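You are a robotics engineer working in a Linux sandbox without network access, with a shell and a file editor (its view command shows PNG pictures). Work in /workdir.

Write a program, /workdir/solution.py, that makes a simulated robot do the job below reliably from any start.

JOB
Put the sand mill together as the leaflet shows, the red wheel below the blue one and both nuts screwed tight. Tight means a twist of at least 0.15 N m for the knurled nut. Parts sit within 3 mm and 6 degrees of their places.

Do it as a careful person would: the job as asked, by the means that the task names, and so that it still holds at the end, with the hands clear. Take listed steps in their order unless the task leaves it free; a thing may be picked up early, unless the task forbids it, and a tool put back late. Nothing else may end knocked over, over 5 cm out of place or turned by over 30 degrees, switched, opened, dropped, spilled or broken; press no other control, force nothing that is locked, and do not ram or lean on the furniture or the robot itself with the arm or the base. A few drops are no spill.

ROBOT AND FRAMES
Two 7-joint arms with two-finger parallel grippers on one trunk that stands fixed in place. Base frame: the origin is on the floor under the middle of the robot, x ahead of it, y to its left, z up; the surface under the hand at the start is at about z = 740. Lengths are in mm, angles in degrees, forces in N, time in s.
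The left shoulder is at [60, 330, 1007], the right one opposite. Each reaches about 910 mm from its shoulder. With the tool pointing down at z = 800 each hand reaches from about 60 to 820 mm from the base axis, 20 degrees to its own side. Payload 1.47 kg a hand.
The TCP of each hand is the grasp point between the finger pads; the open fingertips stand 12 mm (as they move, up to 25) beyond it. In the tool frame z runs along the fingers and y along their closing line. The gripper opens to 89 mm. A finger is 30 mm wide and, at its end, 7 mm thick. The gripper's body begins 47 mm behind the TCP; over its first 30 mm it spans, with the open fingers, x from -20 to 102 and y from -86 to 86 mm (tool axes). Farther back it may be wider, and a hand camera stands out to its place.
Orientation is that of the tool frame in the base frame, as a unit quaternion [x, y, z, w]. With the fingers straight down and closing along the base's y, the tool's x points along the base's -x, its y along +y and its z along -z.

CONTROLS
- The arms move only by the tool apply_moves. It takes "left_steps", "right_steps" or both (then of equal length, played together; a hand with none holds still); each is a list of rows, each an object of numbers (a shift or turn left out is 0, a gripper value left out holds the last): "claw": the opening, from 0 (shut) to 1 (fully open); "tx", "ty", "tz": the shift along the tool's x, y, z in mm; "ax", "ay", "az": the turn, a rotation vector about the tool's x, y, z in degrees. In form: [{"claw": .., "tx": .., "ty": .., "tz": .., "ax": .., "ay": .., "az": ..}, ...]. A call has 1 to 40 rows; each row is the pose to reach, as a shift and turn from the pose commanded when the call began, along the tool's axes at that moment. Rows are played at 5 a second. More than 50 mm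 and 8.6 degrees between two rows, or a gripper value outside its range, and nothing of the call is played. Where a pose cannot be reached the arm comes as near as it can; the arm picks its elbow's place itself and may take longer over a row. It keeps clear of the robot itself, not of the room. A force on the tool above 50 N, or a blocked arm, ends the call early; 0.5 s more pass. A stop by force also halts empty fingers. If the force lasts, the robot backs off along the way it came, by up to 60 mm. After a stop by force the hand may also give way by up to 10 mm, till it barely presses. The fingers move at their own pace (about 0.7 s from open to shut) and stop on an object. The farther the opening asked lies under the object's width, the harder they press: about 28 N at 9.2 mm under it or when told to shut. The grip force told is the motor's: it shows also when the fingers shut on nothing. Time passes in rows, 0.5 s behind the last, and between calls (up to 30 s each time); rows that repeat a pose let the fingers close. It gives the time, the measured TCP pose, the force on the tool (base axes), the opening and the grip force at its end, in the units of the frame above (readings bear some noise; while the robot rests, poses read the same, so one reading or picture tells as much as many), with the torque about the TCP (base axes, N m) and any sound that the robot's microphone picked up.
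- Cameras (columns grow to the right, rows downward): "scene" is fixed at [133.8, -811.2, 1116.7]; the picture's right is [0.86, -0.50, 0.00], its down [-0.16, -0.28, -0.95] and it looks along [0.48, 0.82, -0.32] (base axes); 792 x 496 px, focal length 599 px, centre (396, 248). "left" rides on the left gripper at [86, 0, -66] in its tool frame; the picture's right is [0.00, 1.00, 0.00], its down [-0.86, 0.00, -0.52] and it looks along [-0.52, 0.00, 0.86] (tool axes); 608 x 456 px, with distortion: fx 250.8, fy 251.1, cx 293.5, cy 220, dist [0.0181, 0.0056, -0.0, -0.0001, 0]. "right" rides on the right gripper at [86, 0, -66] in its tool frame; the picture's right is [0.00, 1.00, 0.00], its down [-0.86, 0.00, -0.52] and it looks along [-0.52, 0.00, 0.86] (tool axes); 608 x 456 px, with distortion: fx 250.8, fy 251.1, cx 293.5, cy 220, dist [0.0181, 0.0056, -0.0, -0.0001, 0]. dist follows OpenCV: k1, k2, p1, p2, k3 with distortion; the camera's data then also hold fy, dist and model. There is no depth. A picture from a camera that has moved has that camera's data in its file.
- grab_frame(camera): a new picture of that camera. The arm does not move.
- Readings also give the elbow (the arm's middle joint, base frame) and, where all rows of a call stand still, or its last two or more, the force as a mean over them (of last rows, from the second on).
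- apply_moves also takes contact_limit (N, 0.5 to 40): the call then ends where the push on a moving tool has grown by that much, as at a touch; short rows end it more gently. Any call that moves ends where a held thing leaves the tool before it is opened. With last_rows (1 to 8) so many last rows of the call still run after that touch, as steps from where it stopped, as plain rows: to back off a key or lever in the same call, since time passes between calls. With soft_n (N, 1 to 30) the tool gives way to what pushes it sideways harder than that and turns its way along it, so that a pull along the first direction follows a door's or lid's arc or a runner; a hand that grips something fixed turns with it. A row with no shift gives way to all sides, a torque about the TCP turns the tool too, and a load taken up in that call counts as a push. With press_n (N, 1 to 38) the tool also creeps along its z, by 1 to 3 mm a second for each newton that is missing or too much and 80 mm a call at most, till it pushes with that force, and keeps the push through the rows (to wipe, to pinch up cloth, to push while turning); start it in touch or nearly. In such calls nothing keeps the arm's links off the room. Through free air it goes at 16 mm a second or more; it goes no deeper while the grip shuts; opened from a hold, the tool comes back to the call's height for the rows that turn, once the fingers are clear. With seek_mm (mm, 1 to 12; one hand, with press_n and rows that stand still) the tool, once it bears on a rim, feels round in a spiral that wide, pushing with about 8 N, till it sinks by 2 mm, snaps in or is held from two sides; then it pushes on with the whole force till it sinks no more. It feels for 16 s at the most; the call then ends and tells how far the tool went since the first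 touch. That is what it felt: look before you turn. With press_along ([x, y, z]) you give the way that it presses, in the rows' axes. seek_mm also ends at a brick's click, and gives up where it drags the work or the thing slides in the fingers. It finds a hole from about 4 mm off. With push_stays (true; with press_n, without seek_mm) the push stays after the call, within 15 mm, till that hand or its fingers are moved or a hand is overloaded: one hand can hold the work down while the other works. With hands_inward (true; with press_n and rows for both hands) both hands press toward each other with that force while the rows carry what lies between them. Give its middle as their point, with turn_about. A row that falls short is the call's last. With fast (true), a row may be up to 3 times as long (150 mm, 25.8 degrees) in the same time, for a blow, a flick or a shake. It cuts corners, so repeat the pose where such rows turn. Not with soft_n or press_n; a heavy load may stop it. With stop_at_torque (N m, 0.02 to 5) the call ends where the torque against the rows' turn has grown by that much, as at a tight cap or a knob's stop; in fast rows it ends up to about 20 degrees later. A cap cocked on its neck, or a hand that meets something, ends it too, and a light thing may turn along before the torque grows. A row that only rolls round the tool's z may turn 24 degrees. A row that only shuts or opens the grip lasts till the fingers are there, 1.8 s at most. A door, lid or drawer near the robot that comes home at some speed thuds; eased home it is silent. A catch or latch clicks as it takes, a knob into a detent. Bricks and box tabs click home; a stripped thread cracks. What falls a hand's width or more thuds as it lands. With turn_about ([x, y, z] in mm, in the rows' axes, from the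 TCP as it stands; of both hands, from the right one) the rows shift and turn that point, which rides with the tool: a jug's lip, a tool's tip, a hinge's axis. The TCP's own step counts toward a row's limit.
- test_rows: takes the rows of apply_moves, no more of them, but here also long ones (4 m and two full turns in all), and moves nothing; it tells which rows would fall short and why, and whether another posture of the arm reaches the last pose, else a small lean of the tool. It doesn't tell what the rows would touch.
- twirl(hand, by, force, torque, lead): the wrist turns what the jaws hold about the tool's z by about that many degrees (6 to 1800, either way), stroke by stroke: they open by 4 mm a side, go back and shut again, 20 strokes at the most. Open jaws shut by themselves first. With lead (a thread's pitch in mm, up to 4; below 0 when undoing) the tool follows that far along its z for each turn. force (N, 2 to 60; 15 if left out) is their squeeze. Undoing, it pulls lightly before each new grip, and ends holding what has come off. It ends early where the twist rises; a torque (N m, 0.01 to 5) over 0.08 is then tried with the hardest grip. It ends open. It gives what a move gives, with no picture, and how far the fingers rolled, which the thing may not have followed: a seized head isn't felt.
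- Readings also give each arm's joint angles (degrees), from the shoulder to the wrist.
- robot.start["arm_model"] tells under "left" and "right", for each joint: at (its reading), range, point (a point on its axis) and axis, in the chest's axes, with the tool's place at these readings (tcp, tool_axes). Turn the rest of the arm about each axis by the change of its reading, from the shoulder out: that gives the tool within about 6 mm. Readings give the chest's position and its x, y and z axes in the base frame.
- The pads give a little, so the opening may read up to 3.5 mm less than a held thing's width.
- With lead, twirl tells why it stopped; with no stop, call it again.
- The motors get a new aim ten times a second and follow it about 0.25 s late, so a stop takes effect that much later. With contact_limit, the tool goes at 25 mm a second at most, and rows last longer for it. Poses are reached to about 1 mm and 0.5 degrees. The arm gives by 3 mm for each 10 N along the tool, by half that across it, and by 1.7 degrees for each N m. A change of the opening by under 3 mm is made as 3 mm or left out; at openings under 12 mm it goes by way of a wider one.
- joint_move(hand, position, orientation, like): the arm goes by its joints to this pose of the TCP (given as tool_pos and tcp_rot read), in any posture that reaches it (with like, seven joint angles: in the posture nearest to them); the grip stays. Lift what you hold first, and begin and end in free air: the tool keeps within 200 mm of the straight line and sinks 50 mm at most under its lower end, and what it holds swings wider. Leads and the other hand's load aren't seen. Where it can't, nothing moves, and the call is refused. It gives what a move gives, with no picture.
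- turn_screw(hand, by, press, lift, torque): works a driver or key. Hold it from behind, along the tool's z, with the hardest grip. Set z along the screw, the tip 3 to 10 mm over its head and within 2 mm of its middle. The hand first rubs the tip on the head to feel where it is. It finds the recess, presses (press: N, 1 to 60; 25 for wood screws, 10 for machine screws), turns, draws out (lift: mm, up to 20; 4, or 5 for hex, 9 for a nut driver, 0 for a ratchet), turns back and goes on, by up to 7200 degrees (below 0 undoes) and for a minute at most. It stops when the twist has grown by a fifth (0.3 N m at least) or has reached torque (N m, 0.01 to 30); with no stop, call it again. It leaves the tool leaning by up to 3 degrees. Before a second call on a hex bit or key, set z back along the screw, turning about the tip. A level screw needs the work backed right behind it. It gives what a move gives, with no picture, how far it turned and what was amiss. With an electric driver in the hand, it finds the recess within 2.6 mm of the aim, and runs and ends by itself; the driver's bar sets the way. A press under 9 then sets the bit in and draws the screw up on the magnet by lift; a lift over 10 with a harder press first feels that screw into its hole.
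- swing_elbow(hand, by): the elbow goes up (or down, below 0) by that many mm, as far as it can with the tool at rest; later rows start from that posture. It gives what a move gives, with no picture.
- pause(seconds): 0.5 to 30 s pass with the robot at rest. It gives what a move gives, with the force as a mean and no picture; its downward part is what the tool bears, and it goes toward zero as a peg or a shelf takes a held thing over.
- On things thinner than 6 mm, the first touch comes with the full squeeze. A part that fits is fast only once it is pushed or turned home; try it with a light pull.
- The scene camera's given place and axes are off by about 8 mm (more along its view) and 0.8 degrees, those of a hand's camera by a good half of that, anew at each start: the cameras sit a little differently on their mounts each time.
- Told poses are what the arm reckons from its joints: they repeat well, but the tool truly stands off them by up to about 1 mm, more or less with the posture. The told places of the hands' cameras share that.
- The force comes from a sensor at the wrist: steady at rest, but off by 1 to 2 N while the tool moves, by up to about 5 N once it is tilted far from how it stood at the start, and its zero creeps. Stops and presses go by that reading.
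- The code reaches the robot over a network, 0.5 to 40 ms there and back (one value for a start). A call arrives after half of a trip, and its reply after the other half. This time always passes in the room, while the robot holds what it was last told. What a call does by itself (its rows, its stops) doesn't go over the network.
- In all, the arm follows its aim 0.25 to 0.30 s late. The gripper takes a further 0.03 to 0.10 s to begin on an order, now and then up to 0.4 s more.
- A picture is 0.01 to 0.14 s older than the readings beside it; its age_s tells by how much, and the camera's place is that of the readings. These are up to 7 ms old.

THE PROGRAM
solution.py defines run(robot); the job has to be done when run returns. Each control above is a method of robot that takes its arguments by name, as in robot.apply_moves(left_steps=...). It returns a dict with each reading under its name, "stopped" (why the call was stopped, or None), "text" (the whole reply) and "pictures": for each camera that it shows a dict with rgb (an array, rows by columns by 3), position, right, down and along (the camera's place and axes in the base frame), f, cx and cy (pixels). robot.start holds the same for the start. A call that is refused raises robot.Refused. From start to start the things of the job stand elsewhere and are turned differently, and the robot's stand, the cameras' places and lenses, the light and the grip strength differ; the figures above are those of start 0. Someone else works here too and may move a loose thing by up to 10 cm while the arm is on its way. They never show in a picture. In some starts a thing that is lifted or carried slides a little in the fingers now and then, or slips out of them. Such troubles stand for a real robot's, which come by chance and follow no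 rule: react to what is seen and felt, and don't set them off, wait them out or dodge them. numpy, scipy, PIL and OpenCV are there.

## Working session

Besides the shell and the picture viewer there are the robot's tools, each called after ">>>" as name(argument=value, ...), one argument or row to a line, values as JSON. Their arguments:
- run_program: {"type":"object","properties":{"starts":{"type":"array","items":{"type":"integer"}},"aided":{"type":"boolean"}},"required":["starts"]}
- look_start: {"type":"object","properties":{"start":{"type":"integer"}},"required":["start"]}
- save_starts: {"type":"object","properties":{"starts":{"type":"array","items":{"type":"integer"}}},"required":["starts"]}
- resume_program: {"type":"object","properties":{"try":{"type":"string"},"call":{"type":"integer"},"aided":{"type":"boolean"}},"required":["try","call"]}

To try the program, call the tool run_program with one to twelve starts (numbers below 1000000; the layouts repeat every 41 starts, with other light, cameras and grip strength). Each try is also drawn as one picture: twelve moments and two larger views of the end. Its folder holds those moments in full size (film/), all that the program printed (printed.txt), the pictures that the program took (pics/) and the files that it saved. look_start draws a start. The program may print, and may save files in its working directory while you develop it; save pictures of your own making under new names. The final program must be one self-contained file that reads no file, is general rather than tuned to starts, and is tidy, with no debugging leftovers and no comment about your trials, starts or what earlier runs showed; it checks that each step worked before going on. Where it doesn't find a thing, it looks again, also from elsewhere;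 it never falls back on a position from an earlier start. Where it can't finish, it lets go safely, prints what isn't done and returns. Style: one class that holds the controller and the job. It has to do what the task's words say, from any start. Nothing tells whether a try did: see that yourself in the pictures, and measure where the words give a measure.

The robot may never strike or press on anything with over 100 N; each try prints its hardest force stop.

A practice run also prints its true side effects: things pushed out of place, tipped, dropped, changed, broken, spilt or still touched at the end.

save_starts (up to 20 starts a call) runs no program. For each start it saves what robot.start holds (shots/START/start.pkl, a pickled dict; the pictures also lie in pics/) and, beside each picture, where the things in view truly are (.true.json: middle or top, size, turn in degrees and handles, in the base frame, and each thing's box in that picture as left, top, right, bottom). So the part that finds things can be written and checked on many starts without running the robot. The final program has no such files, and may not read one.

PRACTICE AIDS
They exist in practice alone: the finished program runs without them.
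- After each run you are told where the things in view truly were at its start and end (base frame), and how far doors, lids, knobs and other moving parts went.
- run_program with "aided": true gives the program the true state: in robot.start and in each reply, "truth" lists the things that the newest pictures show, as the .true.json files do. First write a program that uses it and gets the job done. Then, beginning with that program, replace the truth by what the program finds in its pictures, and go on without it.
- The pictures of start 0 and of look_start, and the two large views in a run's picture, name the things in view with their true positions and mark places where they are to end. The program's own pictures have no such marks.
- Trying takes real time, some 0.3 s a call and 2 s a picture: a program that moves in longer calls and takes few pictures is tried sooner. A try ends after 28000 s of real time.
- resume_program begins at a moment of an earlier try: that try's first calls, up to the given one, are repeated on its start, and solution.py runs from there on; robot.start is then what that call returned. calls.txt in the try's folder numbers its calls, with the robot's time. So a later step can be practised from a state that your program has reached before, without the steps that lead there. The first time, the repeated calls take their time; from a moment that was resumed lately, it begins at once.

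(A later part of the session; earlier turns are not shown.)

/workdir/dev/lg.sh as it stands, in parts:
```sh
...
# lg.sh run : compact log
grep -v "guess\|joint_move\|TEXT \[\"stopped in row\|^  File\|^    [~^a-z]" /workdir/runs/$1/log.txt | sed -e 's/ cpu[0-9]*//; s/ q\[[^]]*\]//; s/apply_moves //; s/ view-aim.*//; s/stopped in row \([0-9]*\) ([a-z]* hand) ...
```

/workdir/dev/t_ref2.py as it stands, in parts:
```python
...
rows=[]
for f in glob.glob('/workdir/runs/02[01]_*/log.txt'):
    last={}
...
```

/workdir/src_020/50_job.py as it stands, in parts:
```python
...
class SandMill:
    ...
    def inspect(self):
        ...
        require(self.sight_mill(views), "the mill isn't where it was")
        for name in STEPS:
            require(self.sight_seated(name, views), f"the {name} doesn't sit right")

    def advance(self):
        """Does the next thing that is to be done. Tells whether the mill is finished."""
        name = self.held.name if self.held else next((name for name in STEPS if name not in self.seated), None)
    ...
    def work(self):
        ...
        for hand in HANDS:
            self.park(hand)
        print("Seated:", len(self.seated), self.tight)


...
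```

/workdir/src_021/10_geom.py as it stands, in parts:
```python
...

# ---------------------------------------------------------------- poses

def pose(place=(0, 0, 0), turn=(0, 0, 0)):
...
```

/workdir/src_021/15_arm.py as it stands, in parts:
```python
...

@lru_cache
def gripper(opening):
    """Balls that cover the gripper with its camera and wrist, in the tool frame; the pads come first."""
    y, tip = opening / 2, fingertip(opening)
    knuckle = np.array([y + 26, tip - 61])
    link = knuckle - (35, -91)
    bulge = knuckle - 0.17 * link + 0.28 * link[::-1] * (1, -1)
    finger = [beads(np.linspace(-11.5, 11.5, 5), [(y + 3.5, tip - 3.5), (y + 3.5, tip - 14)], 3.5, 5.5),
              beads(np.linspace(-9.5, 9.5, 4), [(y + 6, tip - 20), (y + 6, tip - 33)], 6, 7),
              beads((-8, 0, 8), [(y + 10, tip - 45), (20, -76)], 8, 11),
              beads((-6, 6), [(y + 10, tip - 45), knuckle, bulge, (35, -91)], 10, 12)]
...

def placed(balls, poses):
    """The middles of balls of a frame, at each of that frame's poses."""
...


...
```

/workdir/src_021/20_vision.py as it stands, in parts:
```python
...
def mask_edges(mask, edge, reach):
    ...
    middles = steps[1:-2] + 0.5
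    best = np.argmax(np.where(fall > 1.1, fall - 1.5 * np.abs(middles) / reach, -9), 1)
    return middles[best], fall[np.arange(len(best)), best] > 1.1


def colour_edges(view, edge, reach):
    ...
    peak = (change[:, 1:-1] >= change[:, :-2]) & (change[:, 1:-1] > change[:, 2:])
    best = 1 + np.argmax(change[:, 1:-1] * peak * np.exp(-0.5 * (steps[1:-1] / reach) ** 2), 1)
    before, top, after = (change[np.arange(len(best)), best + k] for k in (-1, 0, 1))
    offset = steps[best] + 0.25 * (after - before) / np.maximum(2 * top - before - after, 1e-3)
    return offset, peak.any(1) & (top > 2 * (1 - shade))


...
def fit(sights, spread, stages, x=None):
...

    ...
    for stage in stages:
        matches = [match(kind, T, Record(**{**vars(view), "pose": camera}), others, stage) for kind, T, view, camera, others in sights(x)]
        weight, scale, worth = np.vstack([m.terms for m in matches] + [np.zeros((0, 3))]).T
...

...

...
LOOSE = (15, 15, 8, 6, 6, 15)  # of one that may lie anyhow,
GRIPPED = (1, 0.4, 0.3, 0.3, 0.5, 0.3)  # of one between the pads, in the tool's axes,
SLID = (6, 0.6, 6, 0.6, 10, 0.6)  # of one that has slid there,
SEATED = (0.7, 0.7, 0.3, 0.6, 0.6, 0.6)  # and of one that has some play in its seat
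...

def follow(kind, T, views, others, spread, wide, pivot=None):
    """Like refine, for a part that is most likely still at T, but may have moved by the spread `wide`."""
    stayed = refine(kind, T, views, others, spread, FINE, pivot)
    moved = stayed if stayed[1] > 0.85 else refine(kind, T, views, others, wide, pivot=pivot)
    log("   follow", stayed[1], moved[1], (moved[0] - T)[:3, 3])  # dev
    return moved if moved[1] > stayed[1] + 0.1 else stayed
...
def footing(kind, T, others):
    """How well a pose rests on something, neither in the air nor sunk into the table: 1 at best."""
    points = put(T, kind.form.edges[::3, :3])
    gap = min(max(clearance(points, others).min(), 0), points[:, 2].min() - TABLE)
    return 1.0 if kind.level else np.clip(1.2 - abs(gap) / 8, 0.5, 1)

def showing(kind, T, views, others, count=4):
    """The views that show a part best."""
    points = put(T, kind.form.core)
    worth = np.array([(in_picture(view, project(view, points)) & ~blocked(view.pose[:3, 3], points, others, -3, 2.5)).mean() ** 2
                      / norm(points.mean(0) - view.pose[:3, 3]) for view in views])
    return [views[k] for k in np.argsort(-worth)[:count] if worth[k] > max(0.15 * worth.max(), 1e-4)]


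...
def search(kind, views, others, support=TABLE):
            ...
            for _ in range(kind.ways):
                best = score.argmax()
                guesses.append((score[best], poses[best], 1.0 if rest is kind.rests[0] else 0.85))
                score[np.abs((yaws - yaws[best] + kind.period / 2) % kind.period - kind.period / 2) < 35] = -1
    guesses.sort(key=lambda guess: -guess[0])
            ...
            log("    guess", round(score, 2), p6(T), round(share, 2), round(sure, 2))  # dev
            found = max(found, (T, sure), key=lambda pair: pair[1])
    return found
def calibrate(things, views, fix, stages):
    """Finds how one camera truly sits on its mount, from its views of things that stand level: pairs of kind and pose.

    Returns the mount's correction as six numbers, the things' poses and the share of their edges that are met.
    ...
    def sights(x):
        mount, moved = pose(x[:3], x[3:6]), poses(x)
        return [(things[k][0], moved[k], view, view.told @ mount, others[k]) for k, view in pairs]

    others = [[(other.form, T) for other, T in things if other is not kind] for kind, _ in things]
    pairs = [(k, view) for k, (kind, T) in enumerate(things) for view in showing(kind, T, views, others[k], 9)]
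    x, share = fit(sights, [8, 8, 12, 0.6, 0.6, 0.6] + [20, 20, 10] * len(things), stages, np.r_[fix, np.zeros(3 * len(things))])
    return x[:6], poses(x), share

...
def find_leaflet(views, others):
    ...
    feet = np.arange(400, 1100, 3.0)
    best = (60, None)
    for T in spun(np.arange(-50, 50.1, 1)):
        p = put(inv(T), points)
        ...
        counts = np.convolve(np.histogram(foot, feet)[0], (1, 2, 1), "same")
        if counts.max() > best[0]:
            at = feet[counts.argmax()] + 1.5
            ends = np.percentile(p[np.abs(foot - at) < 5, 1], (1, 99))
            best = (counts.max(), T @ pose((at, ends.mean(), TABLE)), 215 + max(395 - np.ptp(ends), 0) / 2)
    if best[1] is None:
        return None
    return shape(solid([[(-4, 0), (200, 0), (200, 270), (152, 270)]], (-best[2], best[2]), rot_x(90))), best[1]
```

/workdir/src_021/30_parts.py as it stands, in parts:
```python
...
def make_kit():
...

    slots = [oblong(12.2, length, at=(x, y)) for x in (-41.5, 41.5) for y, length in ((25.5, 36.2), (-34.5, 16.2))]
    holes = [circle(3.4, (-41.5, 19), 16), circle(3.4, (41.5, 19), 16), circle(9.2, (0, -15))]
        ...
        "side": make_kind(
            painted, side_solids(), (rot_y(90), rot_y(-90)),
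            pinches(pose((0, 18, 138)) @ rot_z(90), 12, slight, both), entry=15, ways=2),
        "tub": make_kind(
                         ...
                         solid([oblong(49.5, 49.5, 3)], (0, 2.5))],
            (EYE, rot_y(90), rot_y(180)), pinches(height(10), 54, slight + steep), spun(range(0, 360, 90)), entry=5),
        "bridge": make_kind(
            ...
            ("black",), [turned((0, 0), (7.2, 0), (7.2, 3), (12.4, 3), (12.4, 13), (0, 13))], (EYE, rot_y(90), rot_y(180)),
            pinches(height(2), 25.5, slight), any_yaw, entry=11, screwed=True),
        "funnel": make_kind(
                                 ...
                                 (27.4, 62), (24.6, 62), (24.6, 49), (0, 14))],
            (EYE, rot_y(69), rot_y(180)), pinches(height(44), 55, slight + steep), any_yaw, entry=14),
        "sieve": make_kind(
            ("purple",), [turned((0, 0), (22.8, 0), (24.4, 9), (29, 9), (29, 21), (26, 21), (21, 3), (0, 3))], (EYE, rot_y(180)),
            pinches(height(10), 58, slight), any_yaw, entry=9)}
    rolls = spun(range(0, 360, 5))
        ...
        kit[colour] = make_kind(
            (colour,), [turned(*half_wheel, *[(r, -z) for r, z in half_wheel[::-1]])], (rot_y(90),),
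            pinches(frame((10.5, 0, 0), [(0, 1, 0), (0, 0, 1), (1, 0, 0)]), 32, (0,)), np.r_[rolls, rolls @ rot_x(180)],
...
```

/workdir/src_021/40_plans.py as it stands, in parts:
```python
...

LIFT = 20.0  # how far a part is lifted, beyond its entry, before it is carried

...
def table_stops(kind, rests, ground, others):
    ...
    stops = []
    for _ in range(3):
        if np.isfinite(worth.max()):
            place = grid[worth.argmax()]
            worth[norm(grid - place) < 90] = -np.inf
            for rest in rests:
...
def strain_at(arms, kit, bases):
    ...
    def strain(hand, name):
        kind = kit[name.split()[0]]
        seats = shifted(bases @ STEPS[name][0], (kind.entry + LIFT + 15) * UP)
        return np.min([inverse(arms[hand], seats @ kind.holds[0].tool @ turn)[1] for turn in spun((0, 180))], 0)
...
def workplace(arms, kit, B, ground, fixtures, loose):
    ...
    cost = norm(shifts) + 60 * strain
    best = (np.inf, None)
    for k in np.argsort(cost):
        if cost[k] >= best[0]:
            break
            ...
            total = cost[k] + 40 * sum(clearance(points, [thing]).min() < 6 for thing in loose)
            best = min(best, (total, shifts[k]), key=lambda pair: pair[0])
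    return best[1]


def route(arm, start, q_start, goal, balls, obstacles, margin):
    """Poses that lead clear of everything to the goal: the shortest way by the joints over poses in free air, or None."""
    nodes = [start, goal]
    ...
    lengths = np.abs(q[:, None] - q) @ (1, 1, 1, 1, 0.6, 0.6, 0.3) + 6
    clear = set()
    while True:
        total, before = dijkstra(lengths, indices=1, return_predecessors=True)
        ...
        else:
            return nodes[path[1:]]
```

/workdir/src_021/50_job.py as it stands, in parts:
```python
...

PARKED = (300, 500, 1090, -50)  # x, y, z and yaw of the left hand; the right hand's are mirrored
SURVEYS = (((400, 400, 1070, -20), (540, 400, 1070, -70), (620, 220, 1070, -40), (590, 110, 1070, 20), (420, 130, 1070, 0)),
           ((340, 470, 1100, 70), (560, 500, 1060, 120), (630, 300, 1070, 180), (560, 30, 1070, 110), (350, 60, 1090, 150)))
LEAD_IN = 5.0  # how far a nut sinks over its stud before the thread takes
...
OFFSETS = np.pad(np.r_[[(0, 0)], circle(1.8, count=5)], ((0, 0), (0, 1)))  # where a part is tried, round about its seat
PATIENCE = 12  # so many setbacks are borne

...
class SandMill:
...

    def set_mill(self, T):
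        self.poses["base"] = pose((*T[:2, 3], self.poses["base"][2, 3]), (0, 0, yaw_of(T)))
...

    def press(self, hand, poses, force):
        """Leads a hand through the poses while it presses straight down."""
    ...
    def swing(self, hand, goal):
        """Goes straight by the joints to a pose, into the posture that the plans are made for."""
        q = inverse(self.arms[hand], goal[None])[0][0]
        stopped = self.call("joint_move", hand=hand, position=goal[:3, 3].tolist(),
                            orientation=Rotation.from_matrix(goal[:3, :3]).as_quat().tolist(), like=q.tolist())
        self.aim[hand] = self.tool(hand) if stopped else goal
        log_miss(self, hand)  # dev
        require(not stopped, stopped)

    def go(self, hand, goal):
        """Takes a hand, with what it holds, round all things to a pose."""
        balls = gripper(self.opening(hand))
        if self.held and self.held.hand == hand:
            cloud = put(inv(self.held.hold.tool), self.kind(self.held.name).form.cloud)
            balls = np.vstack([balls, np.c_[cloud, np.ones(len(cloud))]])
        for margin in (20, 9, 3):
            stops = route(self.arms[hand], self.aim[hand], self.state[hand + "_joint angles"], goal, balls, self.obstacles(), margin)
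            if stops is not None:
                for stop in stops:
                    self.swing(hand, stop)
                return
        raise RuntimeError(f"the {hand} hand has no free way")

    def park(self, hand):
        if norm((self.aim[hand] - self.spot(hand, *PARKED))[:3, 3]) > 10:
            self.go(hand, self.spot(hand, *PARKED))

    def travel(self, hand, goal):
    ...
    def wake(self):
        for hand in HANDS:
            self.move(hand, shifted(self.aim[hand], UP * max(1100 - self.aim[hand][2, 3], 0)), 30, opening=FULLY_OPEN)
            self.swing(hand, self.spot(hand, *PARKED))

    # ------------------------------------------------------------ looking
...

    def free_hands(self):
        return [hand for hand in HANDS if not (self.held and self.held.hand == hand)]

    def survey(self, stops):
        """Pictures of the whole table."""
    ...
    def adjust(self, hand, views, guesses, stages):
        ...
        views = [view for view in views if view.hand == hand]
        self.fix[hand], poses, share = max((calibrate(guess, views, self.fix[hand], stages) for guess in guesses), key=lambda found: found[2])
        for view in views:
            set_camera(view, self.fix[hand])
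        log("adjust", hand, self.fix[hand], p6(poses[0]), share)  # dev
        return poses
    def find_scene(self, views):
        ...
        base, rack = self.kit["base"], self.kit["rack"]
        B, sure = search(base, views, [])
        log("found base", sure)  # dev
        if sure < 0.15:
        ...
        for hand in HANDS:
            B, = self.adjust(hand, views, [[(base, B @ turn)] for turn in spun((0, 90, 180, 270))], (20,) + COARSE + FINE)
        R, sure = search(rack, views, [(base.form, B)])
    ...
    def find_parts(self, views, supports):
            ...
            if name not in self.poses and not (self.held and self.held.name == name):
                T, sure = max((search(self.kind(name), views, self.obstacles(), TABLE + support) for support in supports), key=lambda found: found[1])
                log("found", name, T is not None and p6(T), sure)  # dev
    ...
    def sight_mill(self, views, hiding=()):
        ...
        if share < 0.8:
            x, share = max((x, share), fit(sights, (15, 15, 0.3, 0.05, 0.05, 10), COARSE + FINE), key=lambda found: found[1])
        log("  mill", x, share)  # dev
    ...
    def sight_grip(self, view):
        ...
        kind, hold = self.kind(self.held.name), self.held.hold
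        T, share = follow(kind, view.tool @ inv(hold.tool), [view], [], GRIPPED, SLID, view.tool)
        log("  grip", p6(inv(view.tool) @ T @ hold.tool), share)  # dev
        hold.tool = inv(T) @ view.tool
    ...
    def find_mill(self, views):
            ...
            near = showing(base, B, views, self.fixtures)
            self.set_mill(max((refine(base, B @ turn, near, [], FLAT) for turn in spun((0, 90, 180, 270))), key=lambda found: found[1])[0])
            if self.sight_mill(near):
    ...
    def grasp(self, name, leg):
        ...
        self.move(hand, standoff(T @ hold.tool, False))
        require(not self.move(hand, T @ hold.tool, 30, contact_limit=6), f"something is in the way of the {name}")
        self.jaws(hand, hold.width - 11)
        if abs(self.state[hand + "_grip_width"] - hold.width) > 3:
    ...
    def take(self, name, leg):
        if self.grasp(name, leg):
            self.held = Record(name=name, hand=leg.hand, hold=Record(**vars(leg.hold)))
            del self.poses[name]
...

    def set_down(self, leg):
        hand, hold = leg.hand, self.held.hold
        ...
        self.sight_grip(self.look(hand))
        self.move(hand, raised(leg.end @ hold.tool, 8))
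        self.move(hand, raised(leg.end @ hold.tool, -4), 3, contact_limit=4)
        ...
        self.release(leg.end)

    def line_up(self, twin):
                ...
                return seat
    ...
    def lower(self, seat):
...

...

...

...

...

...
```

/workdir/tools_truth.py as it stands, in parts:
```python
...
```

```bash
cd /workdir && python - <<'E'
import re
p='src/15_arm.py'; s=open(p).read()
s=s.replace('''def placed(balls, poses):''','''@lru_cache
def fingers():
    """The ends of the open fingers as a hand's camera sees them, in the tool frame."""
    profile = np.array([(44.4, -29), (44.4, 10.5), (46, 10.85), (52.1, 10.85), (52.1, -6), (53.2, -6), (53.2, -29)])
    form = shape(*(solid([profile * (side, 1)], (-14, 15), rot_z(90) @ rot_x(90)) for side in (-1, 1)))
    form.edges = form.edges[form.edges[:, 2] > -21]
    return Record(colours=("black",), form=form)


def placed(balls, poses):''')
open(p,'w').write(s)
E
cat > dev/t_fing.py <<'E'
from lib import *
data=[]
for r in sorted(glob.glob('/workdir/runs/02[01]_*')):
    d=load(os.path.basename(r))
    for h in HANDS:
        data.append((r[14:],h,d['fix'][h],[d['view'](i,d['fix'][h]) for i,p in enumerate(d['pics'][:10]) if p['hand']==h][:3]))
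k=fingers(); rows=[]; D=[]
for r,h,fix,V in data:
    V=[Record(**{**vars(v),'free':np.ones_like(v.free)}) for v in V]
    def sights(x): return [(k,v.tool,v,v.told@pose(x,fix[3:]),[]) for v in V]
    x,share=fit(sights,(8,8,12),(20,)+COARSE+FINE); D.append(np.r_[x-fix[:3],share]); print(r,h,fix,x-fix[:3],round(share,2))
    for v in V:
        cam=v.told@pose(x,fix[3:]); m=match(k,v.tool,Record(**{**vars(v),'pose':cam}),[],1.5)
        res=np.sum((m.goal-project(v,put(v.tool,m.points),cam))*m.normal,1)
        rows.append(np.c_[m.points,res])
R=np.vstack(rows); R[:,1]=np.abs(R[:,1]); D=np.array(D); print('shift mean',D.mean(0),'sd',D.std(0))
keys=np.round(R[:,:3]/(10,1,10))
for key in np.unique(keys,axis=0):
    s=(keys==key).all(1)
    if s.sum()>60: print(R[s,:3].mean(0),s.sum(),round(np.median(R[s,3]),2),round(np.percentile(R[s,3],75)-np.percentile(R[s,3],25),2))
E
python dev/t_fing.py
```

```text
020_start18 left [-2.64  0.7   4.78  0.18 -0.23  0.4 ] [-0.3  -0.39  0.31] 0.93
020_start18 right [-1.03  1.57 -6.63  0.26  0.34 -0.06] [ 0.25 -0.11  0.25] 0.96
020_start2 left [-5.32 -4.03  7.61  0.18  0.49 -0.11] [-0.12  0.26 -0.52] 0.86
020_start2 right [ 1.24  5.65  0.21 -0.12  0.14 -0.29] [ 0.26 -0.25  0.25] 0.92
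020_start27 left [ 2.65  4.55 -1.42 -0.29 -0.02 -0.54] [-0.42 -0.74  0.43] 0.89
020_start27 right [-2.92  1.95 -0.1  -0.04  0.29  0.02] [ 0.07 -0.14 -0.18] 0.94
020_start34 left [-0.45 -0.86 -3.9  -0.56 -0.04  0.18] [-0.02 -0.1  -0.09] 0.96
020_start34 right [-3.23 -0.17 -2.49  0.02  0.29  0.57] [ 0.14  0.41 -0.62] 0.95
021_start1 left [ 1.67  2.48  1.16 -0.07  0.34  0.17] [-0.04  0.03 -0.42] 0.88
021_start1 right [-5.58  0.84  2.48  0.12  0.29  0.22] [ 0.07 -0.18 -0.16] 0.87
021_start13 left [ -1.2   -2.58 -11.13  -0.18   0.28  -0.16] [-0.08 -0.09  0.45] 0.96
021_start13 right [ 0.56  2.51 -2.28 -0.21  0.16  0.01] [-0.37 -0.46 -0.15] 0.95
021_start2 left [-5.51 -4.05  7.65  0.17  0.51 -0.05] [ 0.09  0.24 -0.58] 0.85
021_start2 right [ 1.25  5.4   0.16 -0.16  0.13 -0.31] [ 0.24 -0.06  0.32] 0.92
021_start22 left [-0.13  2.56 -6.96 -0.14  0.28 -0.58] [ 0.29 -0.2   0.18] 0.98
021_start22 right [ 3.33  1.89  0.06  0.16 -0.44  0.02] [-0.16  0.15 -0.29] 0.88
021_start24 left [7.07 0.   9.01 0.48 0.34 0.09] [-0.13 -0.26 -0.04] 0.88
021_start24 right [ 1.38  1.75 -1.47 -0.11  0.03 -0.16] [-0.09 -0.34  0.  ] 0.96
021_start27 left [ 2.47  4.3  -1.52 -0.33  0.02 -0.46] [-0.23 -0.56  0.53] 0.9
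021_start27 right [-2.64  1.94 -0.23 -0.02  0.24  0.07] [-0.07 -0.11 -0.06] 0.93
021_start3 left [-1.54 -1.76 -4.13 -0.05  0.07  0.06] [-0.   -0.45  0.7 ] 0.96
021_start3 right [ 3.31  0.21 -5.85 -0.21  0.23  0.17] [-0.06 -0.16  0.03] 0.93
021_start36 left [ 0.7  -0.71  2.97 -0.12 -0.29 -0.36] [-0.13 -0.38  0.43] 0.94
021_start36 right [ 3.48  4.05 -1.37 -0.    0.79 -0.11] [-0.14 -0.33 -0.34] 0.89
021_start5 left [ 4.98  1.58  5.81 -0.18 -0.31  0.13] [-0.12 -0.17  0.06] 0.88
021_start5 right [-1.69 -1.19 -1.86  0.22 -0.15  0.51] [-1.42 -1.67 -0.68] 0.88
021_start7 left [-3.25  3.15  3.72  0.06  0.39 -0.18] [-0.08 -0.3  -0.16] 0.89
021_start7 right [-0.73  0.35 -1.9   0.46 -0.08 -0.41] [-1.05  0.08 -0.81] 0.96
021_start8 left [-0.03 -1.46 11.19  0.24  0.68 -0.14] [ 0.16 -0.41 -0.1 ] 0.95
021_start8 right [ 2.87 -1.37  2.87 -0.03  0.72 -0.24] [-0.06 -0.14 -0.13] 0.94
021_start9 left [ 4.16  3.28  4.5  -0.12  0.02 -0.54] [ 0.03 -0.24 -0.03] 0.88
021_start9 right [ 2.92 -6.59  3.21 -0.16 -0.12 -0.03] [ 0.05 -0.15 -0.09] 0.89
shift mean [-0.11 -0.23 -0.05  0.92] sd [0.34 0.35 0.37 0.04]
[-14.    44.4  -17.89] 575 0.15 0.25
[-14.    44.4   -9.25] 768 0.13 0.26
[-14.    44.4    0.62] 768 0.1 0.23
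[-10.77  44.4    9.68] 1150 0.02 0.42
[ 0.5 44.4 10.5] 768 0.16 0.26
[10.17 44.4  10.5 ] 768 0.13 0.52
[15.   45.2  10.67] 96 -2.29 0.64
[15.   47.53 10.85] 96 -0.02 0.32
[15.   50.57 10.85] 96 0.02 0.33
[15.   52.1   0.02] 480 0.22 0.41
[15.   52.1   8.44] 192 0.12 0.38
[ 15.    53.2  -18.78] 190 -0.02 1.55
[ 15.    53.09 -10.09] 480 -0.02 1.66
[15.   45.2  10.67] 96 -2.21 0.65
[15.   47.53 10.85] 96 -0.06 0.36
[15.   50.57 10.85] 96 -0.0 0.35
[15.   52.1   0.02] 480 0.21 0.31
[15.   52.1   8.44] 192 0.11 0.29
[ 15.    53.2  -18.78] 192 0.16 1.16
[ 15.    53.09 -10.09] 480 0.11 1.1
```

```bash
cd /workdir && n=$(grep -n "funnel isn't between" runs/021_start22/log.txt | cut -d: -f1); sed -n "$((n-12)),$((n))p" runs/021_start22/log.txt | sed 's/ cpu[0-9]*//; s/ q\[[^]]*\]//; s/ miss.*//' | cut -c1-190; n=$(grep -n "tub isn't between" runs/021_start8/log.txt | cut -d: -f1); sed -n "$((n-12)),$((n))p" runs/021_start8/log.txt | sed 's/ cpu[0-9]*//; s/ q\[[^]]*\]//; s/ miss.*//' | cut -c1-190; grep "found funnel" runs/021_start22/log.txt; grep -B6 "tub has slipped" runs/021_*/log.txt | cut -c1-220
```

```text
plan funnel right 5.56 [ 627.37 -443.14  806.37  156.53   88.43   -0.12] [580.38  23.26 988.79 177.3   31.06  -0.  ] True
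  #325 790.6s apply_moves r n2  pos[300.1, -499.6, 1090.4] F[0.1, 0.2, 0.1] M[-0.02, 0.02, 0.0] w64.0/0.0 
  #326 794.1s joint_move l n0  pos[299.9, 499.8, 1090.0] F[0.1, -0.2, -0.1] M[0.03, 0.0, 0.0] w34.5/0.1 
  #327 798.1s joint_move r n0  pos[627.5, -442.8, 861.6] F[0.1, 0.3, 0.3] M[-0.04, 0.02, 0.0] w64.0/0.0 
  #328 look right v76 view-aim [0.16 0.13 0.23] [-0.03  0.16 -0.31]
   follow 0.96 0.96 [-0.54  0.56 -0.04]
  sight [-0.54  0.56 -0.04] [ 0.08 -0.06  1.37] 0.96
  #329 798.9s apply_moves r n1  pos[626.8, -442.5, 861.7] F[-0.1, 0.2, 0.0] M[-0.01, 0.0, 0.0] w64.0/0.1 
  #330 801.6s apply_moves r n2 {'contact_limit': 6} pos[626.7, -442.7, 806.9] F[0.4, 0.1, 0.3] M[-0.02, 0.06, 0.0] w64.0/0.0 
  #331 802.8s apply_moves r n2  pos[626.8, -442.8, 806.9] F[0.3, 0.3, 0.3] M[-0.04, 0.05, -0.01] w43.9/0.2 
  #332 804.2s apply_moves r n2  pos[626.8, -442.8, 806.9] F[0.2, 0.2, 0.5] M[-0.04, 0.02, -0.01] w64.0/0.2 
  #333 805.3s apply_moves r n3  pos[626.6, -442.5, 842.1] F[0.0, 0.1, 0.0] M[0.0, 0.01, -0.01] w64.0/0.1 
SETBACK the funnel isn't between the pads
plan tub left 5.71 [ 445.35 -177.95  775.63 -175.2   -30.46  -15.31] [ 569.71   75.69  791.21 -177.47  -17.63  -15.53] True
  #111 225.7s apply_moves l n2  pos[571.7, 65.3, 867.2] F[-0.1, -0.2, 0.0] M[0.03, -0.03, -0.02] w62.7/0.1 
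  #112 230.3s joint_move l n0  pos[436.6, -180.8, 870.1] F[-0.2, 0.2, 0.2] M[-0.02, -0.03, -0.01] w62.7/0.0 
  #113 231.2s joint_move l n0  pos[436.1, -181.2, 830.9] F[0.0, 0.0, -0.1] M[0.01, -0.01, -0.01] w62.7/0.1 
  #114 look left v46 view-aim [-0.24 -0.22  1.1 ] [ 0.13  0.07 -0.15]
   follow 0.89 0.89 [-0.36  0.33 -0.32]
  sight [-0.36  0.33 -0.32] [ 0.05 -0.11 -0.11] 0.89
  #115 232.2s apply_moves l n1  pos[436.0, -181.0, 830.5] F[-0.1, -0.1, -0.2] M[0.02, -0.03, -0.01] w62.7/0.1 
  #116 234.9s apply_moves l n2 {'contact_limit': 6} pos[445.0, -177.1, 774.9] F[0.0, 0.2, 0.1] M[-0.02, -0.01, 0.0] w62.7/0.1 
  #117 236.1s apply_moves l n2  pos[444.8, -177.1, 775.6] F[-0.3, -0.2, 0.1] M[0.03, -0.05, -0.01] w42.9/0.0 
  #118 237.3s apply_moves l n2  pos[444.8, -177.1, 775.6] F[-0.1, -0.1, 0.3] M[0.02, -0.02, -0.01] w62.7/0.0 
  #119 238.5s apply_moves l n3  pos[439.0, -180.0, 810.6] F[-0.1, 0.1, 0.4] M[0.0, -0.02, -0.02] w62.7/0.1 
SETBACK the tub isn't between the pads
found funnel [ 627.79 -443.84  740.     -0.     -0.      3.5 ] 0.92
found funnel [ 641.06 -528.47  748.27  -60.78   48.94   88.84] 0.83
runs/021_start5/log.txt-  grip [ 0.01  0.    0.   -0.03  0.01  0.  ] 0.5
runs/021_start5/log.txt-  mill [ 0.17  0.15  0.01  0.    0.   -0.  ] 0.55
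runs/021_start5/log.txt-SETBACK the mill isn't where it was
runs/021_start5/log.txt-  #299 518.4s cpu35 joint_move r n0  pos[395.9, 64.7, 1036.1] q[52, -4, 7, 118, -35, 55, -102] F[-0.7, 1.3, -0.2] M[-0.14, -0.07, -0.11] w54.1/26.6  miss[-0.14  0.19  0.39][-0.08 -0.05 -0.21]
runs/021_start5/log.txt-  #300 520.6s cpu35 joint_move r n0  pos[485.5, -221.7, 1063.7] q[31, 4, -9, 96, -14, 95, -44] F[-0.3, -6.7, 0.2] M[0.61, -0.11, -0.08] w42.9/0.1 stopped (right hand): the held thing left the tool
runs/021_start5/log.txt-     TEXT ['heard: thud', 'stopped (right hand): the held thing left the tool; the commanded pose is now the measured one']
runs/021_start5/log.txt:SETBACK the tub has slipped out of the fingers
```

```bash
cd /workdir && cat > dev/edit.py <<'E'
def sub(path, *pairs):
    path='/workdir/src/'+path; s=open(path).read()
    for a,b in zip(pairs[::2],pairs[1::2]):
        assert s.count(a)==1,(s.count(a),a)
        s=s.replace(a,b)
    open(path,'w').write(s)
E
python - <<'E'
import sys; sys.path.insert(0,'dev')
from edit import sub
sub('10_geom.py','''# ---------------------------------------------------------------- poses
''','''def variant(record, **changes):
    return Record(**{**vars(record), **changes})


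def best(pairs):
    """Of pairs of a thing and its worth, the worthiest."""
    return max(pairs, key=lambda pair: pair[1])


# ---------------------------------------------------------------- poses
''')
sub('20_vision.py',
'match(kind, T, Record(**{**vars(view), "pose": camera}), others, stage)','match(kind, T, variant(view, pose=camera), others, stage)',
'GRIPPED = (1, 0.4, 0.3, 0.3, 0.5, 0.3)','GRIPPED = (1.5, 0.8, 0.5, 0.3, 0.6, 0.3)',
'SLID = (6, 0.6, 6, 0.6, 10, 0.6)','SLID = (6, 0.8, 6, 0.6, 10, 0.6)',
'''def follow(kind, T, views, others, spread, wide, pivot=None):
    """Like refine, for a part that is most likely still at T, but may have moved by the spread `wide`."""
    stayed = refine(kind, T, views, others, spread, FINE, pivot)
    moved = stayed if stayed[1] > 0.85 else refine(kind, T, views, others, wide, pivot=pivot)
''','''def follow(kind, T, views, others, spread, wide, pivot=None, shifts=(0,)):
    """Like refine, for a part that is most likely still at T, but may be within the spread `wide` of one of the shifts."""
    stayed = moved = refine(kind, T, views, others, spread, FINE, pivot)
    if stayed[1] < 0.85:
        moved = best(refine(kind, shifted(T, shift), views, others, wide, pivot=pivot) for shift in shifts)
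''',
'''    """How well a pose rests on something, neither in the air nor sunk into the table: 1 at best."""
    points = put(T, kind.form.edges[::3, :3])
''','''    """How well a pose rests on something, neither in the air nor sunk into the table or another thing: 1 at best."""
    if np.mean(clearance(put(T, kind.form.core), others) < -0.5) > 0.5:
        return 0.0
    points = put(T, kind.form.edges[::3, :3])
''',
'''    best = np.argmax(np.where(fall > 1.1, fall - 1.5 * np.abs(middles) / reach, -9), 1)
    return middles[best], fall[np.arange(len(best)), best] > 1.1''','''    at = np.argmax(np.where(fall > 1.1, fall - 1.5 * np.abs(middles) / reach, -9), 1)
    return middles[at], fall[np.arange(len(at)), at] > 1.1''',
'''    best = 1 + np.argmax(change[:, 1:-1] * peak * np.exp(-0.5 * (steps[1:-1] / reach) ** 2), 1)
    before, top, after = (change[np.arange(len(best)), best + k] for k in (-1, 0, 1))
    offset = steps[best] +''','''    at = 1 + np.argmax(change[:, 1:-1] * peak * np.exp(-0.5 * (steps[1:-1] / reach) ** 2), 1)
    before, top, after = (change[np.arange(len(at)), at + k] for k in (-1, 0, 1))
    offset = steps[at] +''',
'''                best = score.argmax()
                guesses.append((score[best], poses[best], 1.0 if rest is kind.rests[0] else 0.85))
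                score[np.abs((yaws - yaws[best] +''','''                k = score.argmax()
                guesses.append((score[k], poses[k], 1.0 if rest is kind.rests[0] else 0.85))
                score[np.abs((yaws - yaws[k] +''',
'found = max(found, (T, sure), key=lambda pair: pair[1])','found = best([found, (T, sure)])',
'''    """Finds how one camera truly sits on its mount, from its views of things that stand level: pairs of kind and pose.
''','''    """Finds how a camera sits on its mount, from its views of the fingers and of level things (pairs of kind and pose).
''',
'''        return [(things[k][0], moved[k], view, view.told @ mount, others[k]) for k, view in pairs]
''','''        return ([(fingers(), view.tool, view, view.told @ mount, []) for view in bare]
                + [(things[k][0], moved[k], view, view.told @ mount, others[k]) for k, view in pairs])
''',
'''    others = [[(other.form, T) for other''','''    bare = [variant(view, free=np.ones_like(view.free)) for view in views if view.opening > FULLY_OPEN - 1]
    others = [[(other.form, T) for other''',
'''    best = (60, None)
    for T in spun''','''    sheet, most = None, 60
    for T in spun''',
'''        if counts.max() > best[0]:
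            at = feet[counts.argmax()] + 1.5
            ends = np.percentile(p[np.abs(foot - at) < 5, 1], (1, 99))
            best = (counts.max(), T @ pose((at, ends.mean(), TABLE)), 215 + max(395 - np.ptp(ends), 0) / 2)
    if best[1] is None:
        return None
    return shape(solid([[(-4, 0), (200, 0), (200, 270), (152, 270)]], (-best[2], best[2]), rot_x(90))), best[1]
''','''        if counts.max() > most:
            at, most = feet[counts.argmax()] + 1.5, counts.max()
            ends = np.percentile(p[np.abs(foot - at) < 5, 1], (1, 99))
            sheet, half = T @ pose((at, ends.mean(), TABLE)), 215 + max(395 - np.ptp(ends), 0) / 2
    if sheet is None:
        return None
    return shape(solid([[(-4, 0), (200, 0), (200, 270), (152, 270)]], (-half, half), rot_x(90))), sheet
''')
sub('30_parts.py',
'''            painted, side_solids(), (rot_y(90), rot_y(-90)),
            pinches(pose((0, 18, 138)) @ rot_z(90), 12, slight, both), entry=15, ways=2),''',
'''            painted, side_solids(), (rot_y(90), rot_y(-90), EYE),
            pinches(pose((0, 21, 124)), 65, slight, both)
            + [hold for face in (-1, 1) for hold in pinches(pose((-5 * face, 21, 135)) @ rot_y(90 * face), 65,
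                                                            (-30 * face, -45 * face), both)], entry=15, ways=2),''',
'''pinches(height(10), 54, slight + steep), spun''','''pinches(height(10), 54, slight + steep) + pinches(under(20), 54, steep),
            spun''',
'''            pinches(height(2), 25.5, slight), any_yaw''','''            pinches(height(2), 25.5, slight + steep) + pinches(under(11), 25.5, steep), any_yaw''',
'''pinches(height(44), 55, slight + steep), any_yaw''','''pinches(height(44), 55, slight + steep) + pinches(under(60), 55, steep),
            any_yaw''',
'''(0, 3))], (EYE, rot_y(180)),
            pinches(height(10), 58, slight), any_yaw''','''(0, 3))],
            (EYE, rot_y(68), rot_y(180)), pinches(height(10), 58, slight) + pinches(under(19), 58, steep), any_yaw''',
'''half_wheel[::-1]])], (rot_y(90),),''','''half_wheel[::-1]])], (rot_y(90), rot_y(55.4)),''',
'''    slots = [oblong''','''    def under(z):
        return height(z) @ rot_y(180)

    slots = [oblong''')
sub('40_plans.py',
'LIFT = 20.0','LIFT = 25.0','(kind.entry + LIFT + 15)','(kind.entry + LIFT + 10)',
'''    best = (np.inf, None)
    for k in np.argsort(cost):
        if cost[k] >= best[0]:''','''    shift, least = None, np.inf
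    for k in np.argsort(cost):
        if cost[k] >= least:''',
'''            best = min(best, (total, shifts[k]), key=lambda pair: pair[0])
    return best[1]''','''            if total < least:
                shift, least = shifts[k], total
    return shift''',
'''def route(arm, start, q_start, goal, balls, obstacles, margin):
    """Poses that lead clear of everything to the goal: the shortest way by the joints over poses in free air, or None."""''',
'''def route(arm, start, q_start, goal, balls, obstacles, margin, refused):
    """Poses that lead clear of everything to the goal: the shortest way by the joints over poses in free air, or None.

    The first of them lies nowhere near the poses that the robot has `refused` to go to.
    """''',
'''    clear = set()
''','''    for T in refused:
        near = norm((nodes - T)[:, :3, 3]) <= norm((start - T)[:3, 3]) / 2
        lengths[0, near] = lengths[near, 0] = np.inf
    clear = set()
''')
E
```

```text
(no output)
```

```bash
cd /workdir && grep -h "contact_limit': 6" runs/021_start{2,9,36}/log.txt | grep stopped | sed 's/.*apply_moves \(. n[0-9]*\).*F\(\[[^]]*\]\).*stopped in row \([0-9]*\).*/\1 \2 row \3/' | head -24 | paste - - -; grep -h "short" runs/021_start{1,2,9,22,36,27}/log.txt | awk '{print $NF}' | tr -d ']' | tr '\n' ' '
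```

```text
r n4 [0.3, 0.5, 0.6] row 4	l n8 [0.0, 0.3, 0.4] row 8	l n10 [0.1, 0.1, -0.3] row 10
l n4 [-0.4, 0.2, -0.4] row 4	r n7 [0.0, 0.4, 0.3] row 7	l n4 [-0.1, 0.6, 0.6] row 4
l n8 [-0.1, 0.0, -0.1] row 8	l n8 [-0.3, 0.4, 0.0] row 8	l n10 [0.1, 0.1, 0.7] row 10
l n18 [0.1, 0.0, 0.1] row 18	l n10 [0.6, -0.1, 0.4] row 10	r n4 [-0.4, 0.2, 0.8] row 4
l n4 [0.0, 0.1, 0.6] row 4	r n6 [-0.5, 0.4, 1.0] row 6	r n6 [-0.3, -0.2, 1.0] row 6
r n4 [0.4, 0.2, 0.7] row 4	l n8 [-0.3, -0.2, 0.2] row 8	r n10 [1.1, 1.1, 1.0] row 10
l n18 [0.0, -0.7, 0.2] row 18	r n10 [-0.8, -0.2, 1.2] row 10	r n4 [0.0, 0.1, 0.9] row 4
r n4 [-0.1, 0.0, 0.9] row 4	r n6 [0.6, 0.7, 1.2] row 6	
0.03 -0.14 0.08 0.18 0.03 -0.12 -0.25 -0.18 0.65 -0.26 -0.17 0.02 0.12 0.02 -0.06 0.03 -0.24 -0.61 0.48 0.13 -0.32 -0.05 0.21 0.54 -0.01 0.49   -0.07 3.58 3.48   0.11 21.29 17.49 17.71 17.61 2.75 2.45 2.36 2.26   16.85 16.85 1.88 0.04 -0.08 0.42 0.28  4.92 -0.28 13.82 13.92 13.85 0.55 0.12 -0.34 0.74 0.04 0.64 0.14 0.04 -0.23 -0.52 0.44 0.26 0.45 -0.03   17.87 2.37 1.84 0.08  0.56 -0.05 4.76 -0.04 0.33 0.11 
```

```bash
cd /workdir && python - <<'E'
import sys; sys.path.insert(0,'dev')
from edit import sub
sub('40_plans.py','return nodes[path[1:]]','return list(nodes[path[1:]])')
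sub('50_job.py',
'''PARKED = (300, 500, 1090, -50)  # x, y, z and yaw of the left hand; the right hand's are mirrored
''','''PARKED = (300, 500, 1090, -50)  # x, y, z and yaw of the left hand; the right hand's are mirrored
WAITING = (400, 380, 1130, -50)  # over the table, for a hand that holds a part
''',
'PATIENCE = 12  # so many setbacks are borne','PATIENCE = 7  # so many setbacks are borne for each part',
'''    def press(self, hand, poses, force):''','''    def ease(self, hand, goal):
        """Like move, but slowly, on a way on which the hand and what it holds should touch nothing."""
        start = self.aim[hand]
        if self.move(hand, goal, 3, contact_limit=6):
            self.move(hand, start)
            raise RuntimeError(f"something is in the way of the {hand} hand")

    def press(self, hand, poses, force):''',
'''        """Goes straight by the joints to a pose, into the posture that the plans are made for."""
        q = inverse(self.arms[hand], goal[None])[0][0]
        stopped = self.call("joint_move", hand=hand, position=goal[:3, 3].tolist(),
                            orientation=Rotation.from_matrix(goal[:3, :3]).as_quat().tolist(), like=q.tolist())
''','''        """Goes by the joints to a pose, into the posture that the plans are made for. Tells if the robot would."""
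        q = inverse(self.arms[hand], goal[None])[0][0]
        try:
            stopped = self.call("joint_move", hand=hand, position=goal[:3, 3].tolist(),
                                orientation=Rotation.from_matrix(goal[:3, :3]).as_quat().tolist(), like=q.tolist())
        except self.robot.Refused:
            log("REFUSED", p6(goal), q)  # dev
            return False
''',
'''        require(not stopped, stopped)

    def go(''','''        require(not stopped, stopped)
        return True

    def go(''',
'''        if self.held and self.held.hand == hand:
            cloud''','''        if self.holds(hand):
            cloud''',
'''        for margin in (20, 9, 3):
            stops = route(self.arms[hand], self.aim[hand], self.state[hand + "_joint angles"], goal, balls, self.obstacles(), margin)
            if stops is not None:
                for stop in stops:
                    self.swing(hand, stop)
                return
''','''        refused = []
        for margin in (20, 9, 3):
            while len(refused) < 8 and (stops := route(self.arms[hand], self.aim[hand], self.state[hand + "_joint angles"],
                                                       goal, balls, self.obstacles(), margin, refused)):
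                while stops and self.swing(hand, stops[0]):
                    del stops[0]
                if not stops:
                    return
                refused.append(stops[0])
''',
'''        if norm((self.aim[hand] - self.spot(hand, *PARKED))[:3, 3]) > 10:
            self.go(hand, self.spot(hand, *PARKED))
''','''        spot = self.spot(hand, *WAITING if self.holds(hand) else PARKED)
        if norm((self.aim[hand] - spot)[:3, 3]) > 10:
            self.go(hand, spot)
''',
'''            self.swing(hand, self.spot(hand, *PARKED))
''','''            self.park(hand)
''',
'''    def free_hands(self):
        return [hand for hand in HANDS if not (self.held and self.held.hand == hand)]

''','',
'''    def set_mill(self, T):''','''    def holds(self, hand):
        return bool(self.held) and self.held.hand == hand

    def free_hands(self):
        return [hand for hand in HANDS if not self.holds(hand)]

    def set_mill(self, T):''',
'''        self.fix[hand], poses, share = max((calibrate(guess, views, self.fix[hand], stages) for guess in guesses), key=lambda found: found[2])
''','''        (self.fix[hand], poses), share = best(calibrate(guess, views, self.fix[hand], stages) for guess in guesses)
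''',
'log("adjust", hand, self.fix[hand], p6(poses[0]), share)','log("adjust", hand, self.fix[hand], [p6(T) for T in poses[:1]], share)',
'''        B, sure = search(base, views, [])
''','''        for hand in HANDS:
            self.adjust(hand, views, [[]], (20,) + COARSE + FINE)
        B, sure = search(base, views, [])
''',
'spun((0, 90, 180, 270))], (20,) + COARSE + FINE)','spun((0, 90, 180, 270))], COARSE + FINE)',
'''T, sure = max((search(self.kind(name), views, self.obstacles(), TABLE + support) for support in supports), key=lambda found: found[1])''',
'''T, sure = best(search(self.kind(name), views, self.obstacles(), TABLE + support) for support in supports)''',
'''x, share = max((x, share), fit(sights, (15, 15, 0.3, 0.05, 0.05, 10), COARSE + FINE), key=lambda found: found[1])''',
'''x, share = best([(x, share), fit(sights, (15, 15, 0.3, 0.05, 0.05, 10), COARSE + FINE)])''',
'''        T, share = follow(kind, view.tool @ inv(hold.tool), [view], [], GRIPPED, SLID, view.tool)
''','''        sags = np.outer((0, 8, 16, 24), view.tool[:3, :3] @ (view.tool[2, :3] * (-1, 0, -1)))
        T, share = follow(kind, view.tool @ inv(hold.tool), [view], [], GRIPPED, SLID, view.tool, sags)
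''',
'''self.set_mill(max((refine(base, B @ turn, near, [], FLAT) for turn in spun((0, 90, 180, 270))), key=lambda found: found[1])[0])''',
'''self.set_mill(best(refine(base, B @ turn, near, [], FLAT) for turn in spun((0, 90, 180, 270)))[0])''',
'''        require(not self.move(hand, T @ hold.tool, 30, contact_limit=6), f"something is in the way of the {name}")
''','''        self.ease(hand, T @ hold.tool)
''',
'''hold=Record(**vars(leg.hold)))''','''hold=variant(leg.hold), setbacks=0)''',
'''        self.move(hand, raised(leg.end @ hold.tool, 8))
        self.move(hand, raised(leg.end @ hold.tool, -4), 3, contact_limit=4)
        require((self.tool(hand) - leg.end @ hold.tool)[2, 3] < 4, f"something lies where the {self.held.name} was to be set down")
        self.release(leg.end)
''','''        self.ease(hand, raised(leg.end @ hold.tool, 12))
        self.land(16)
''',
'''    def set_down(self, leg):''','''    def land(self, depth):
        """Lowers the held part till it touches, by so much at most, and lets go of it."""
        hand = self.held.hand
        self.move(hand, raised(self.aim[hand], -depth), max(2, depth / 39), contact_limit=4)
        self.release(self.tool(hand) @ inv(self.held.hold.tool))

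    def set_down(self, leg):''',
'''            self.move(hand, raised(over, max(miss[2], 0) * (norm(miss * LEVEL) > 5)))''',
'''            self.ease(hand, raised(over, max(miss[2], 0) * (norm(miss * LEVEL) > 5)))''',
'''        """Lowers the held part into a seat, a nut till its thread takes. Tells if it got there."""''',
'''        """Lowers the held part into a seat, a nut till its thread takes. Tells if it is far enough in to be let go."""''',
'''        for height in (5, 3.5, 2):
            lag = (self.aim[hand] - self.tool(hand))[:3, 3] * LEVEL
            self.move(hand, shifted(seat @ self.held.hold.tool, lag + (kind.entry + height) * UP))
            log("  lag", (self.tool(hand) - home)[:2, 3])  # dev
''','''        for height in (4, 2.5, 4, 2.5, 4, 2.5):
            offset = (self.aim[hand] - home - 0.7 * (self.tool(hand) - home))[:3, 3] * LEVEL
            self.ease(hand, shifted(seat @ self.held.hold.tool, offset + (kind.entry + height) * UP))
            log("  lag", (self.tool(hand) - home)[:2, 3])  # dev
            if norm((self.tool(hand) - home)[:2, 3]) < 0.35:
                break
''',
'''        return (self.tool(hand) - home)[2, 3] < 2.2
''','''        return (self.tool(hand) - home)[2, 3] < (3.2 if kind.screwed else max(2.2, kind.entry - 5))
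''',
'''                return self.confirm(name, hand)
''','''                self.confirm(name, hand)
                self.setbacks = 0
                return
''',
'''        self.seated = [name for name in STEPS if self.sight_seated(name, views)]
''','''        for name in STEPS:
            near = showing(self.kind(name), self.seat(name), views, self.obstacles(name), least=0.5)
            if near and not self.sight_seated(name, near):
                self.seated.remove(name)
''',
'''        elif self.held:
            leg = self.way_for''','''        elif self.held and self.held.setbacks > 1:
            self.put_away()
        elif self.held:
            leg = self.way_for''',
'''            self.setbacks += 1
''','''            self.setbacks += 1
            if self.held:
                self.held.setbacks += 1
''',
'''        for _ in range(3):
            if self.held:
                self.attempt(self.put_away)
''','''        for action in (self.put_away, lambda: self.land(self.aim[self.held.hand][2, 3] - TABLE)):
            if self.held:
                self.attempt(action)
''')
sub('20_vision.py','return x[:6], poses(x), share','return (x[:6], poses(x)), share',
'''def showing(kind, T, views, others, count=4):
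    """The views that show a part best."""
    points = put(T, kind.form.core)
    worth = np.array([(in_picture(view, project(view, points)) & ~blocked(view.pose[:3, 3], points, others, -3, 2.5)).mean() ** 2
                      / norm(points.mean(0) - view.pose[:3, 3]) for view in views])
    return [views[k] for k in np.argsort(-worth)[:count] if worth[k] > max(0.15 * worth.max(), 1e-4)]
''','''def showing(kind, T, views, others, count=4, least=0.15):
    """The views that show a part best, and at least that share of it."""
    points = put(T, kind.form.core)
    seen = np.array([np.mean(in_picture(view, project(view, points)) & ~blocked(view.pose[:3, 3], points, others, -3, 2.5))
                     for view in views])
    worth = (seen > least) * seen ** 2 / [norm(points.mean(0) - view.pose[:3, 3]) for view in views]
    return [views[k] for k in np.argsort(-worth)[:count] if worth[k] > 0.15 * worth.max()]
''')
E
./build.sh; cat > dev/t_insp.py <<'E'
from lib import *
kit=make_kit()
for r in sys.argv[1:]:
    d=load(r); V=[d['view'](i) for i in range(len(d['pics'])-3,len(d['pics']))]; B=d['poses']['base']
    P={n:B@STEPS[n][0] for n in STEPS}; P['base']=B; out=[]
    for n in STEPS:
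        k=kit[n.split()[0]]; O=[(kit[m.split()[0]].form,T) for m,T in P.items() if m!=n]; pts=put(P[n],k.form.core)
        seen=[np.mean(in_picture(v, project(v, pts)) & ~blocked(v.pose[:3, 3], pts, O, -3, 2.5)) for v in V]
        near=showing(k,P[n],V,O,least=0.5)
        out.append(f"{n} {max(seen):.1f}:{refine(k,P[n],near,O,SEATED,FINE)[1]:.2f}")
    print(r,*out,sep=' | ')
E
python dev/t_insp.py 021_start{1,2,9,22,27,36} 020_start{18,34}
```

```text
1686 solution.py
021_start1 | tub 0.3:0.00 | side 1 0.7:0.90 | side 2 0.9:0.89 | red wheel 1.0:0.83 | blue wheel 1.0:0.86 | bridge 0.6:0.92 | nut 1 0.9:0.92 | nut 2 1.0:0.94 | funnel 0.7:0.97 | sieve 1.0:0.96
021_start2 | tub 0.2:0.00 | side 1 0.9:0.91 | side 2 0.3:0.00 | red wheel 1.0:0.82 | blue wheel 0.4:0.00 | bridge 0.6:0.94 | nut 1 1.0:0.93 | nut 2 0.8:0.97 | funnel 0.7:1.00 | sieve 1.0:0.96
021_start9 | tub 0.1:0.00 | side 1 0.5:0.00 | side 2 0.8:0.90 | red wheel 0.7:0.79 | blue wheel 0.1:0.00 | bridge 0.5:0.00 | nut 1 1.0:1.00 | nut 2 1.0:1.00 | funnel 0.6:0.96 | sieve 1.0:0.99
021_start22 | tub 0.5:0.00 | side 1 1.0:0.94 | side 2 0.5:0.91 | red wheel 0.4:0.00 | blue wheel 0.3:0.00 | bridge 0.6:0.96 | nut 1 1.0:0.97 | nut 2 0.9:0.88 | funnel 0.7:0.97 | sieve 1.0:1.00
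021_start27 | tub 0.3:0.00 | side 1 0.9:0.94 | side 2 0.6:0.86 | red wheel 1.0:0.85 | blue wheel 0.6:0.94 | bridge 0.6:0.95 | nut 1 1.0:0.93 | nut 2 0.9:1.00 | funnel 0.6:1.00 | sieve 1.0:1.00
021_start36 | tub 0.2:0.00 | side 1 1.0:0.87 | side 2 0.4:0.00 | red wheel 1.0:0.85 | blue wheel 0.2:0.00 | bridge 0.5:0.00 | nut 1 1.0:0.95 | nut 2 1.0:0.95 | funnel 0.7:0.94 | sieve 1.0:0.98
020_start18 | tub 0.3:0.00 | side 1 1.0:0.82 | side 2 0.4:0.00 | red wheel 1.0:0.75 | blue wheel 0.5:0.84 | bridge 0.5:0.00 | nut 1 1.0:0.77 | nut 2 0.8:0.78 | funnel 0.7:0.96 | sieve 1.0:0.68
020_start34 | tub 0.3:0.00 | side 1 0.8:0.89 | side 2 0.8:0.92 | red wheel 1.0:0.81 | blue wheel 0.2:0.00 | bridge 0.4:0.00 | nut 1 1.0:0.98 | nut 2 1.0:1.00 | funnel 0.6:0.91 | sieve 1.0:0.94
```

```bash
cd /workdir && cat > dev/t_all.py <<'E'
from t_drag import *
names=sys.argv[2].split(',') if len(sys.argv)>2 else None
for s in eval(sys.argv[1]):
    P,fx,arms,ground=world(s); B=P['base']; out=[]; t0=time.time()
    if strain_at(arms,kit,B[None])[0]>=1:
        sh=workplace(arms,kit,B,ground,fx,[(kit[n.split()[0]].form,T) for n,T in P.items() if n!='base']); B=P['base']=shifted(B,sh); out.append(f'drag{int(norm(sh))}')
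    for n in STEPS:
        k=kit[n.split()[0]]; O=fx+[(kit[m.split()[0]].form,T) for m,T in P.items() if m!=n]; seat=B@STEPS[n][0]
        if not names or n in names:
            leg=plan(arms,k,P[n],seat,[],O,None,0); tag=''
            for rests in (k.rests[:1],k.rests):
                if leg is None or leg.effort>16: leg=plan(arms,k,P[n],seat,table_stops(k,rests,ground,O),O,None,0); tag+='*'
            if leg is None: out.append(n+' NONE')
            elif tag or leg.effort>9 or names: out.append(f"{n}{tag} {leg.hand[0]} {leg.effort:.0f} t{angle_between((leg.end@leg.hold.tool)[:3,2],-UP):.0f}")
        P[n]=seat
    print(s,' | '.join(out),f'{time.time()-t0:.0f}s',flush=True)
E
(python dev/t_all.py "range(0,41,2)" > /tmp/a0.txt &  python dev/t_all.py "range(1,41,2)" > /tmp/a1.txt; wait); sort -n /tmp/a0.txt /tmp/a1.txt
```

```text
0 nut 1* r 15 t32 6s
1 nut 1* l 12 t10 | nut 2* l 12 t20 8s
2 drag129 | nut 1 NONE 15s
3 nut 2* r 14 t32 6s
4  7s
5  7s
6 nut 1* l 12 t20 | nut 2* r 13 t20 9s
7 red wheel NONE | nut 2* r 13 t10 22s
8  4s
9  4s
10  6s
11  6s
12  6s
13 drag76 | nut 1* r 12 t10 | nut 2* r 12 t10 8s
14 drag27 | nut 2* l 12 t10 8s
15  4s
16 nut 1* l 12 t10 | nut 2* l 12 t20 8s
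17  4s
18  4s
19  5s
20 nut 2* r 12 t20 5s
21  6s
22 drag109 4s
23 drag64 5s
24  4s
25  5s
26  5s
27  4s
28  4s
29 nut 1* r 12 t10 | nut 2* r 12 t10 7s
30  4s
31 nut 1* r 12 t10 | nut 2* r 12 t10 9s
32 nut 1* l 12 t10 5s
33  5s
34  3s
35  4s
36 drag58 | nut 1* r 14 t32 6s
37  5s
38  4s
39 drag91 | nut 2* r 12 t10 8s
40 drag75 | nut 2* r 13 t32 8s
```

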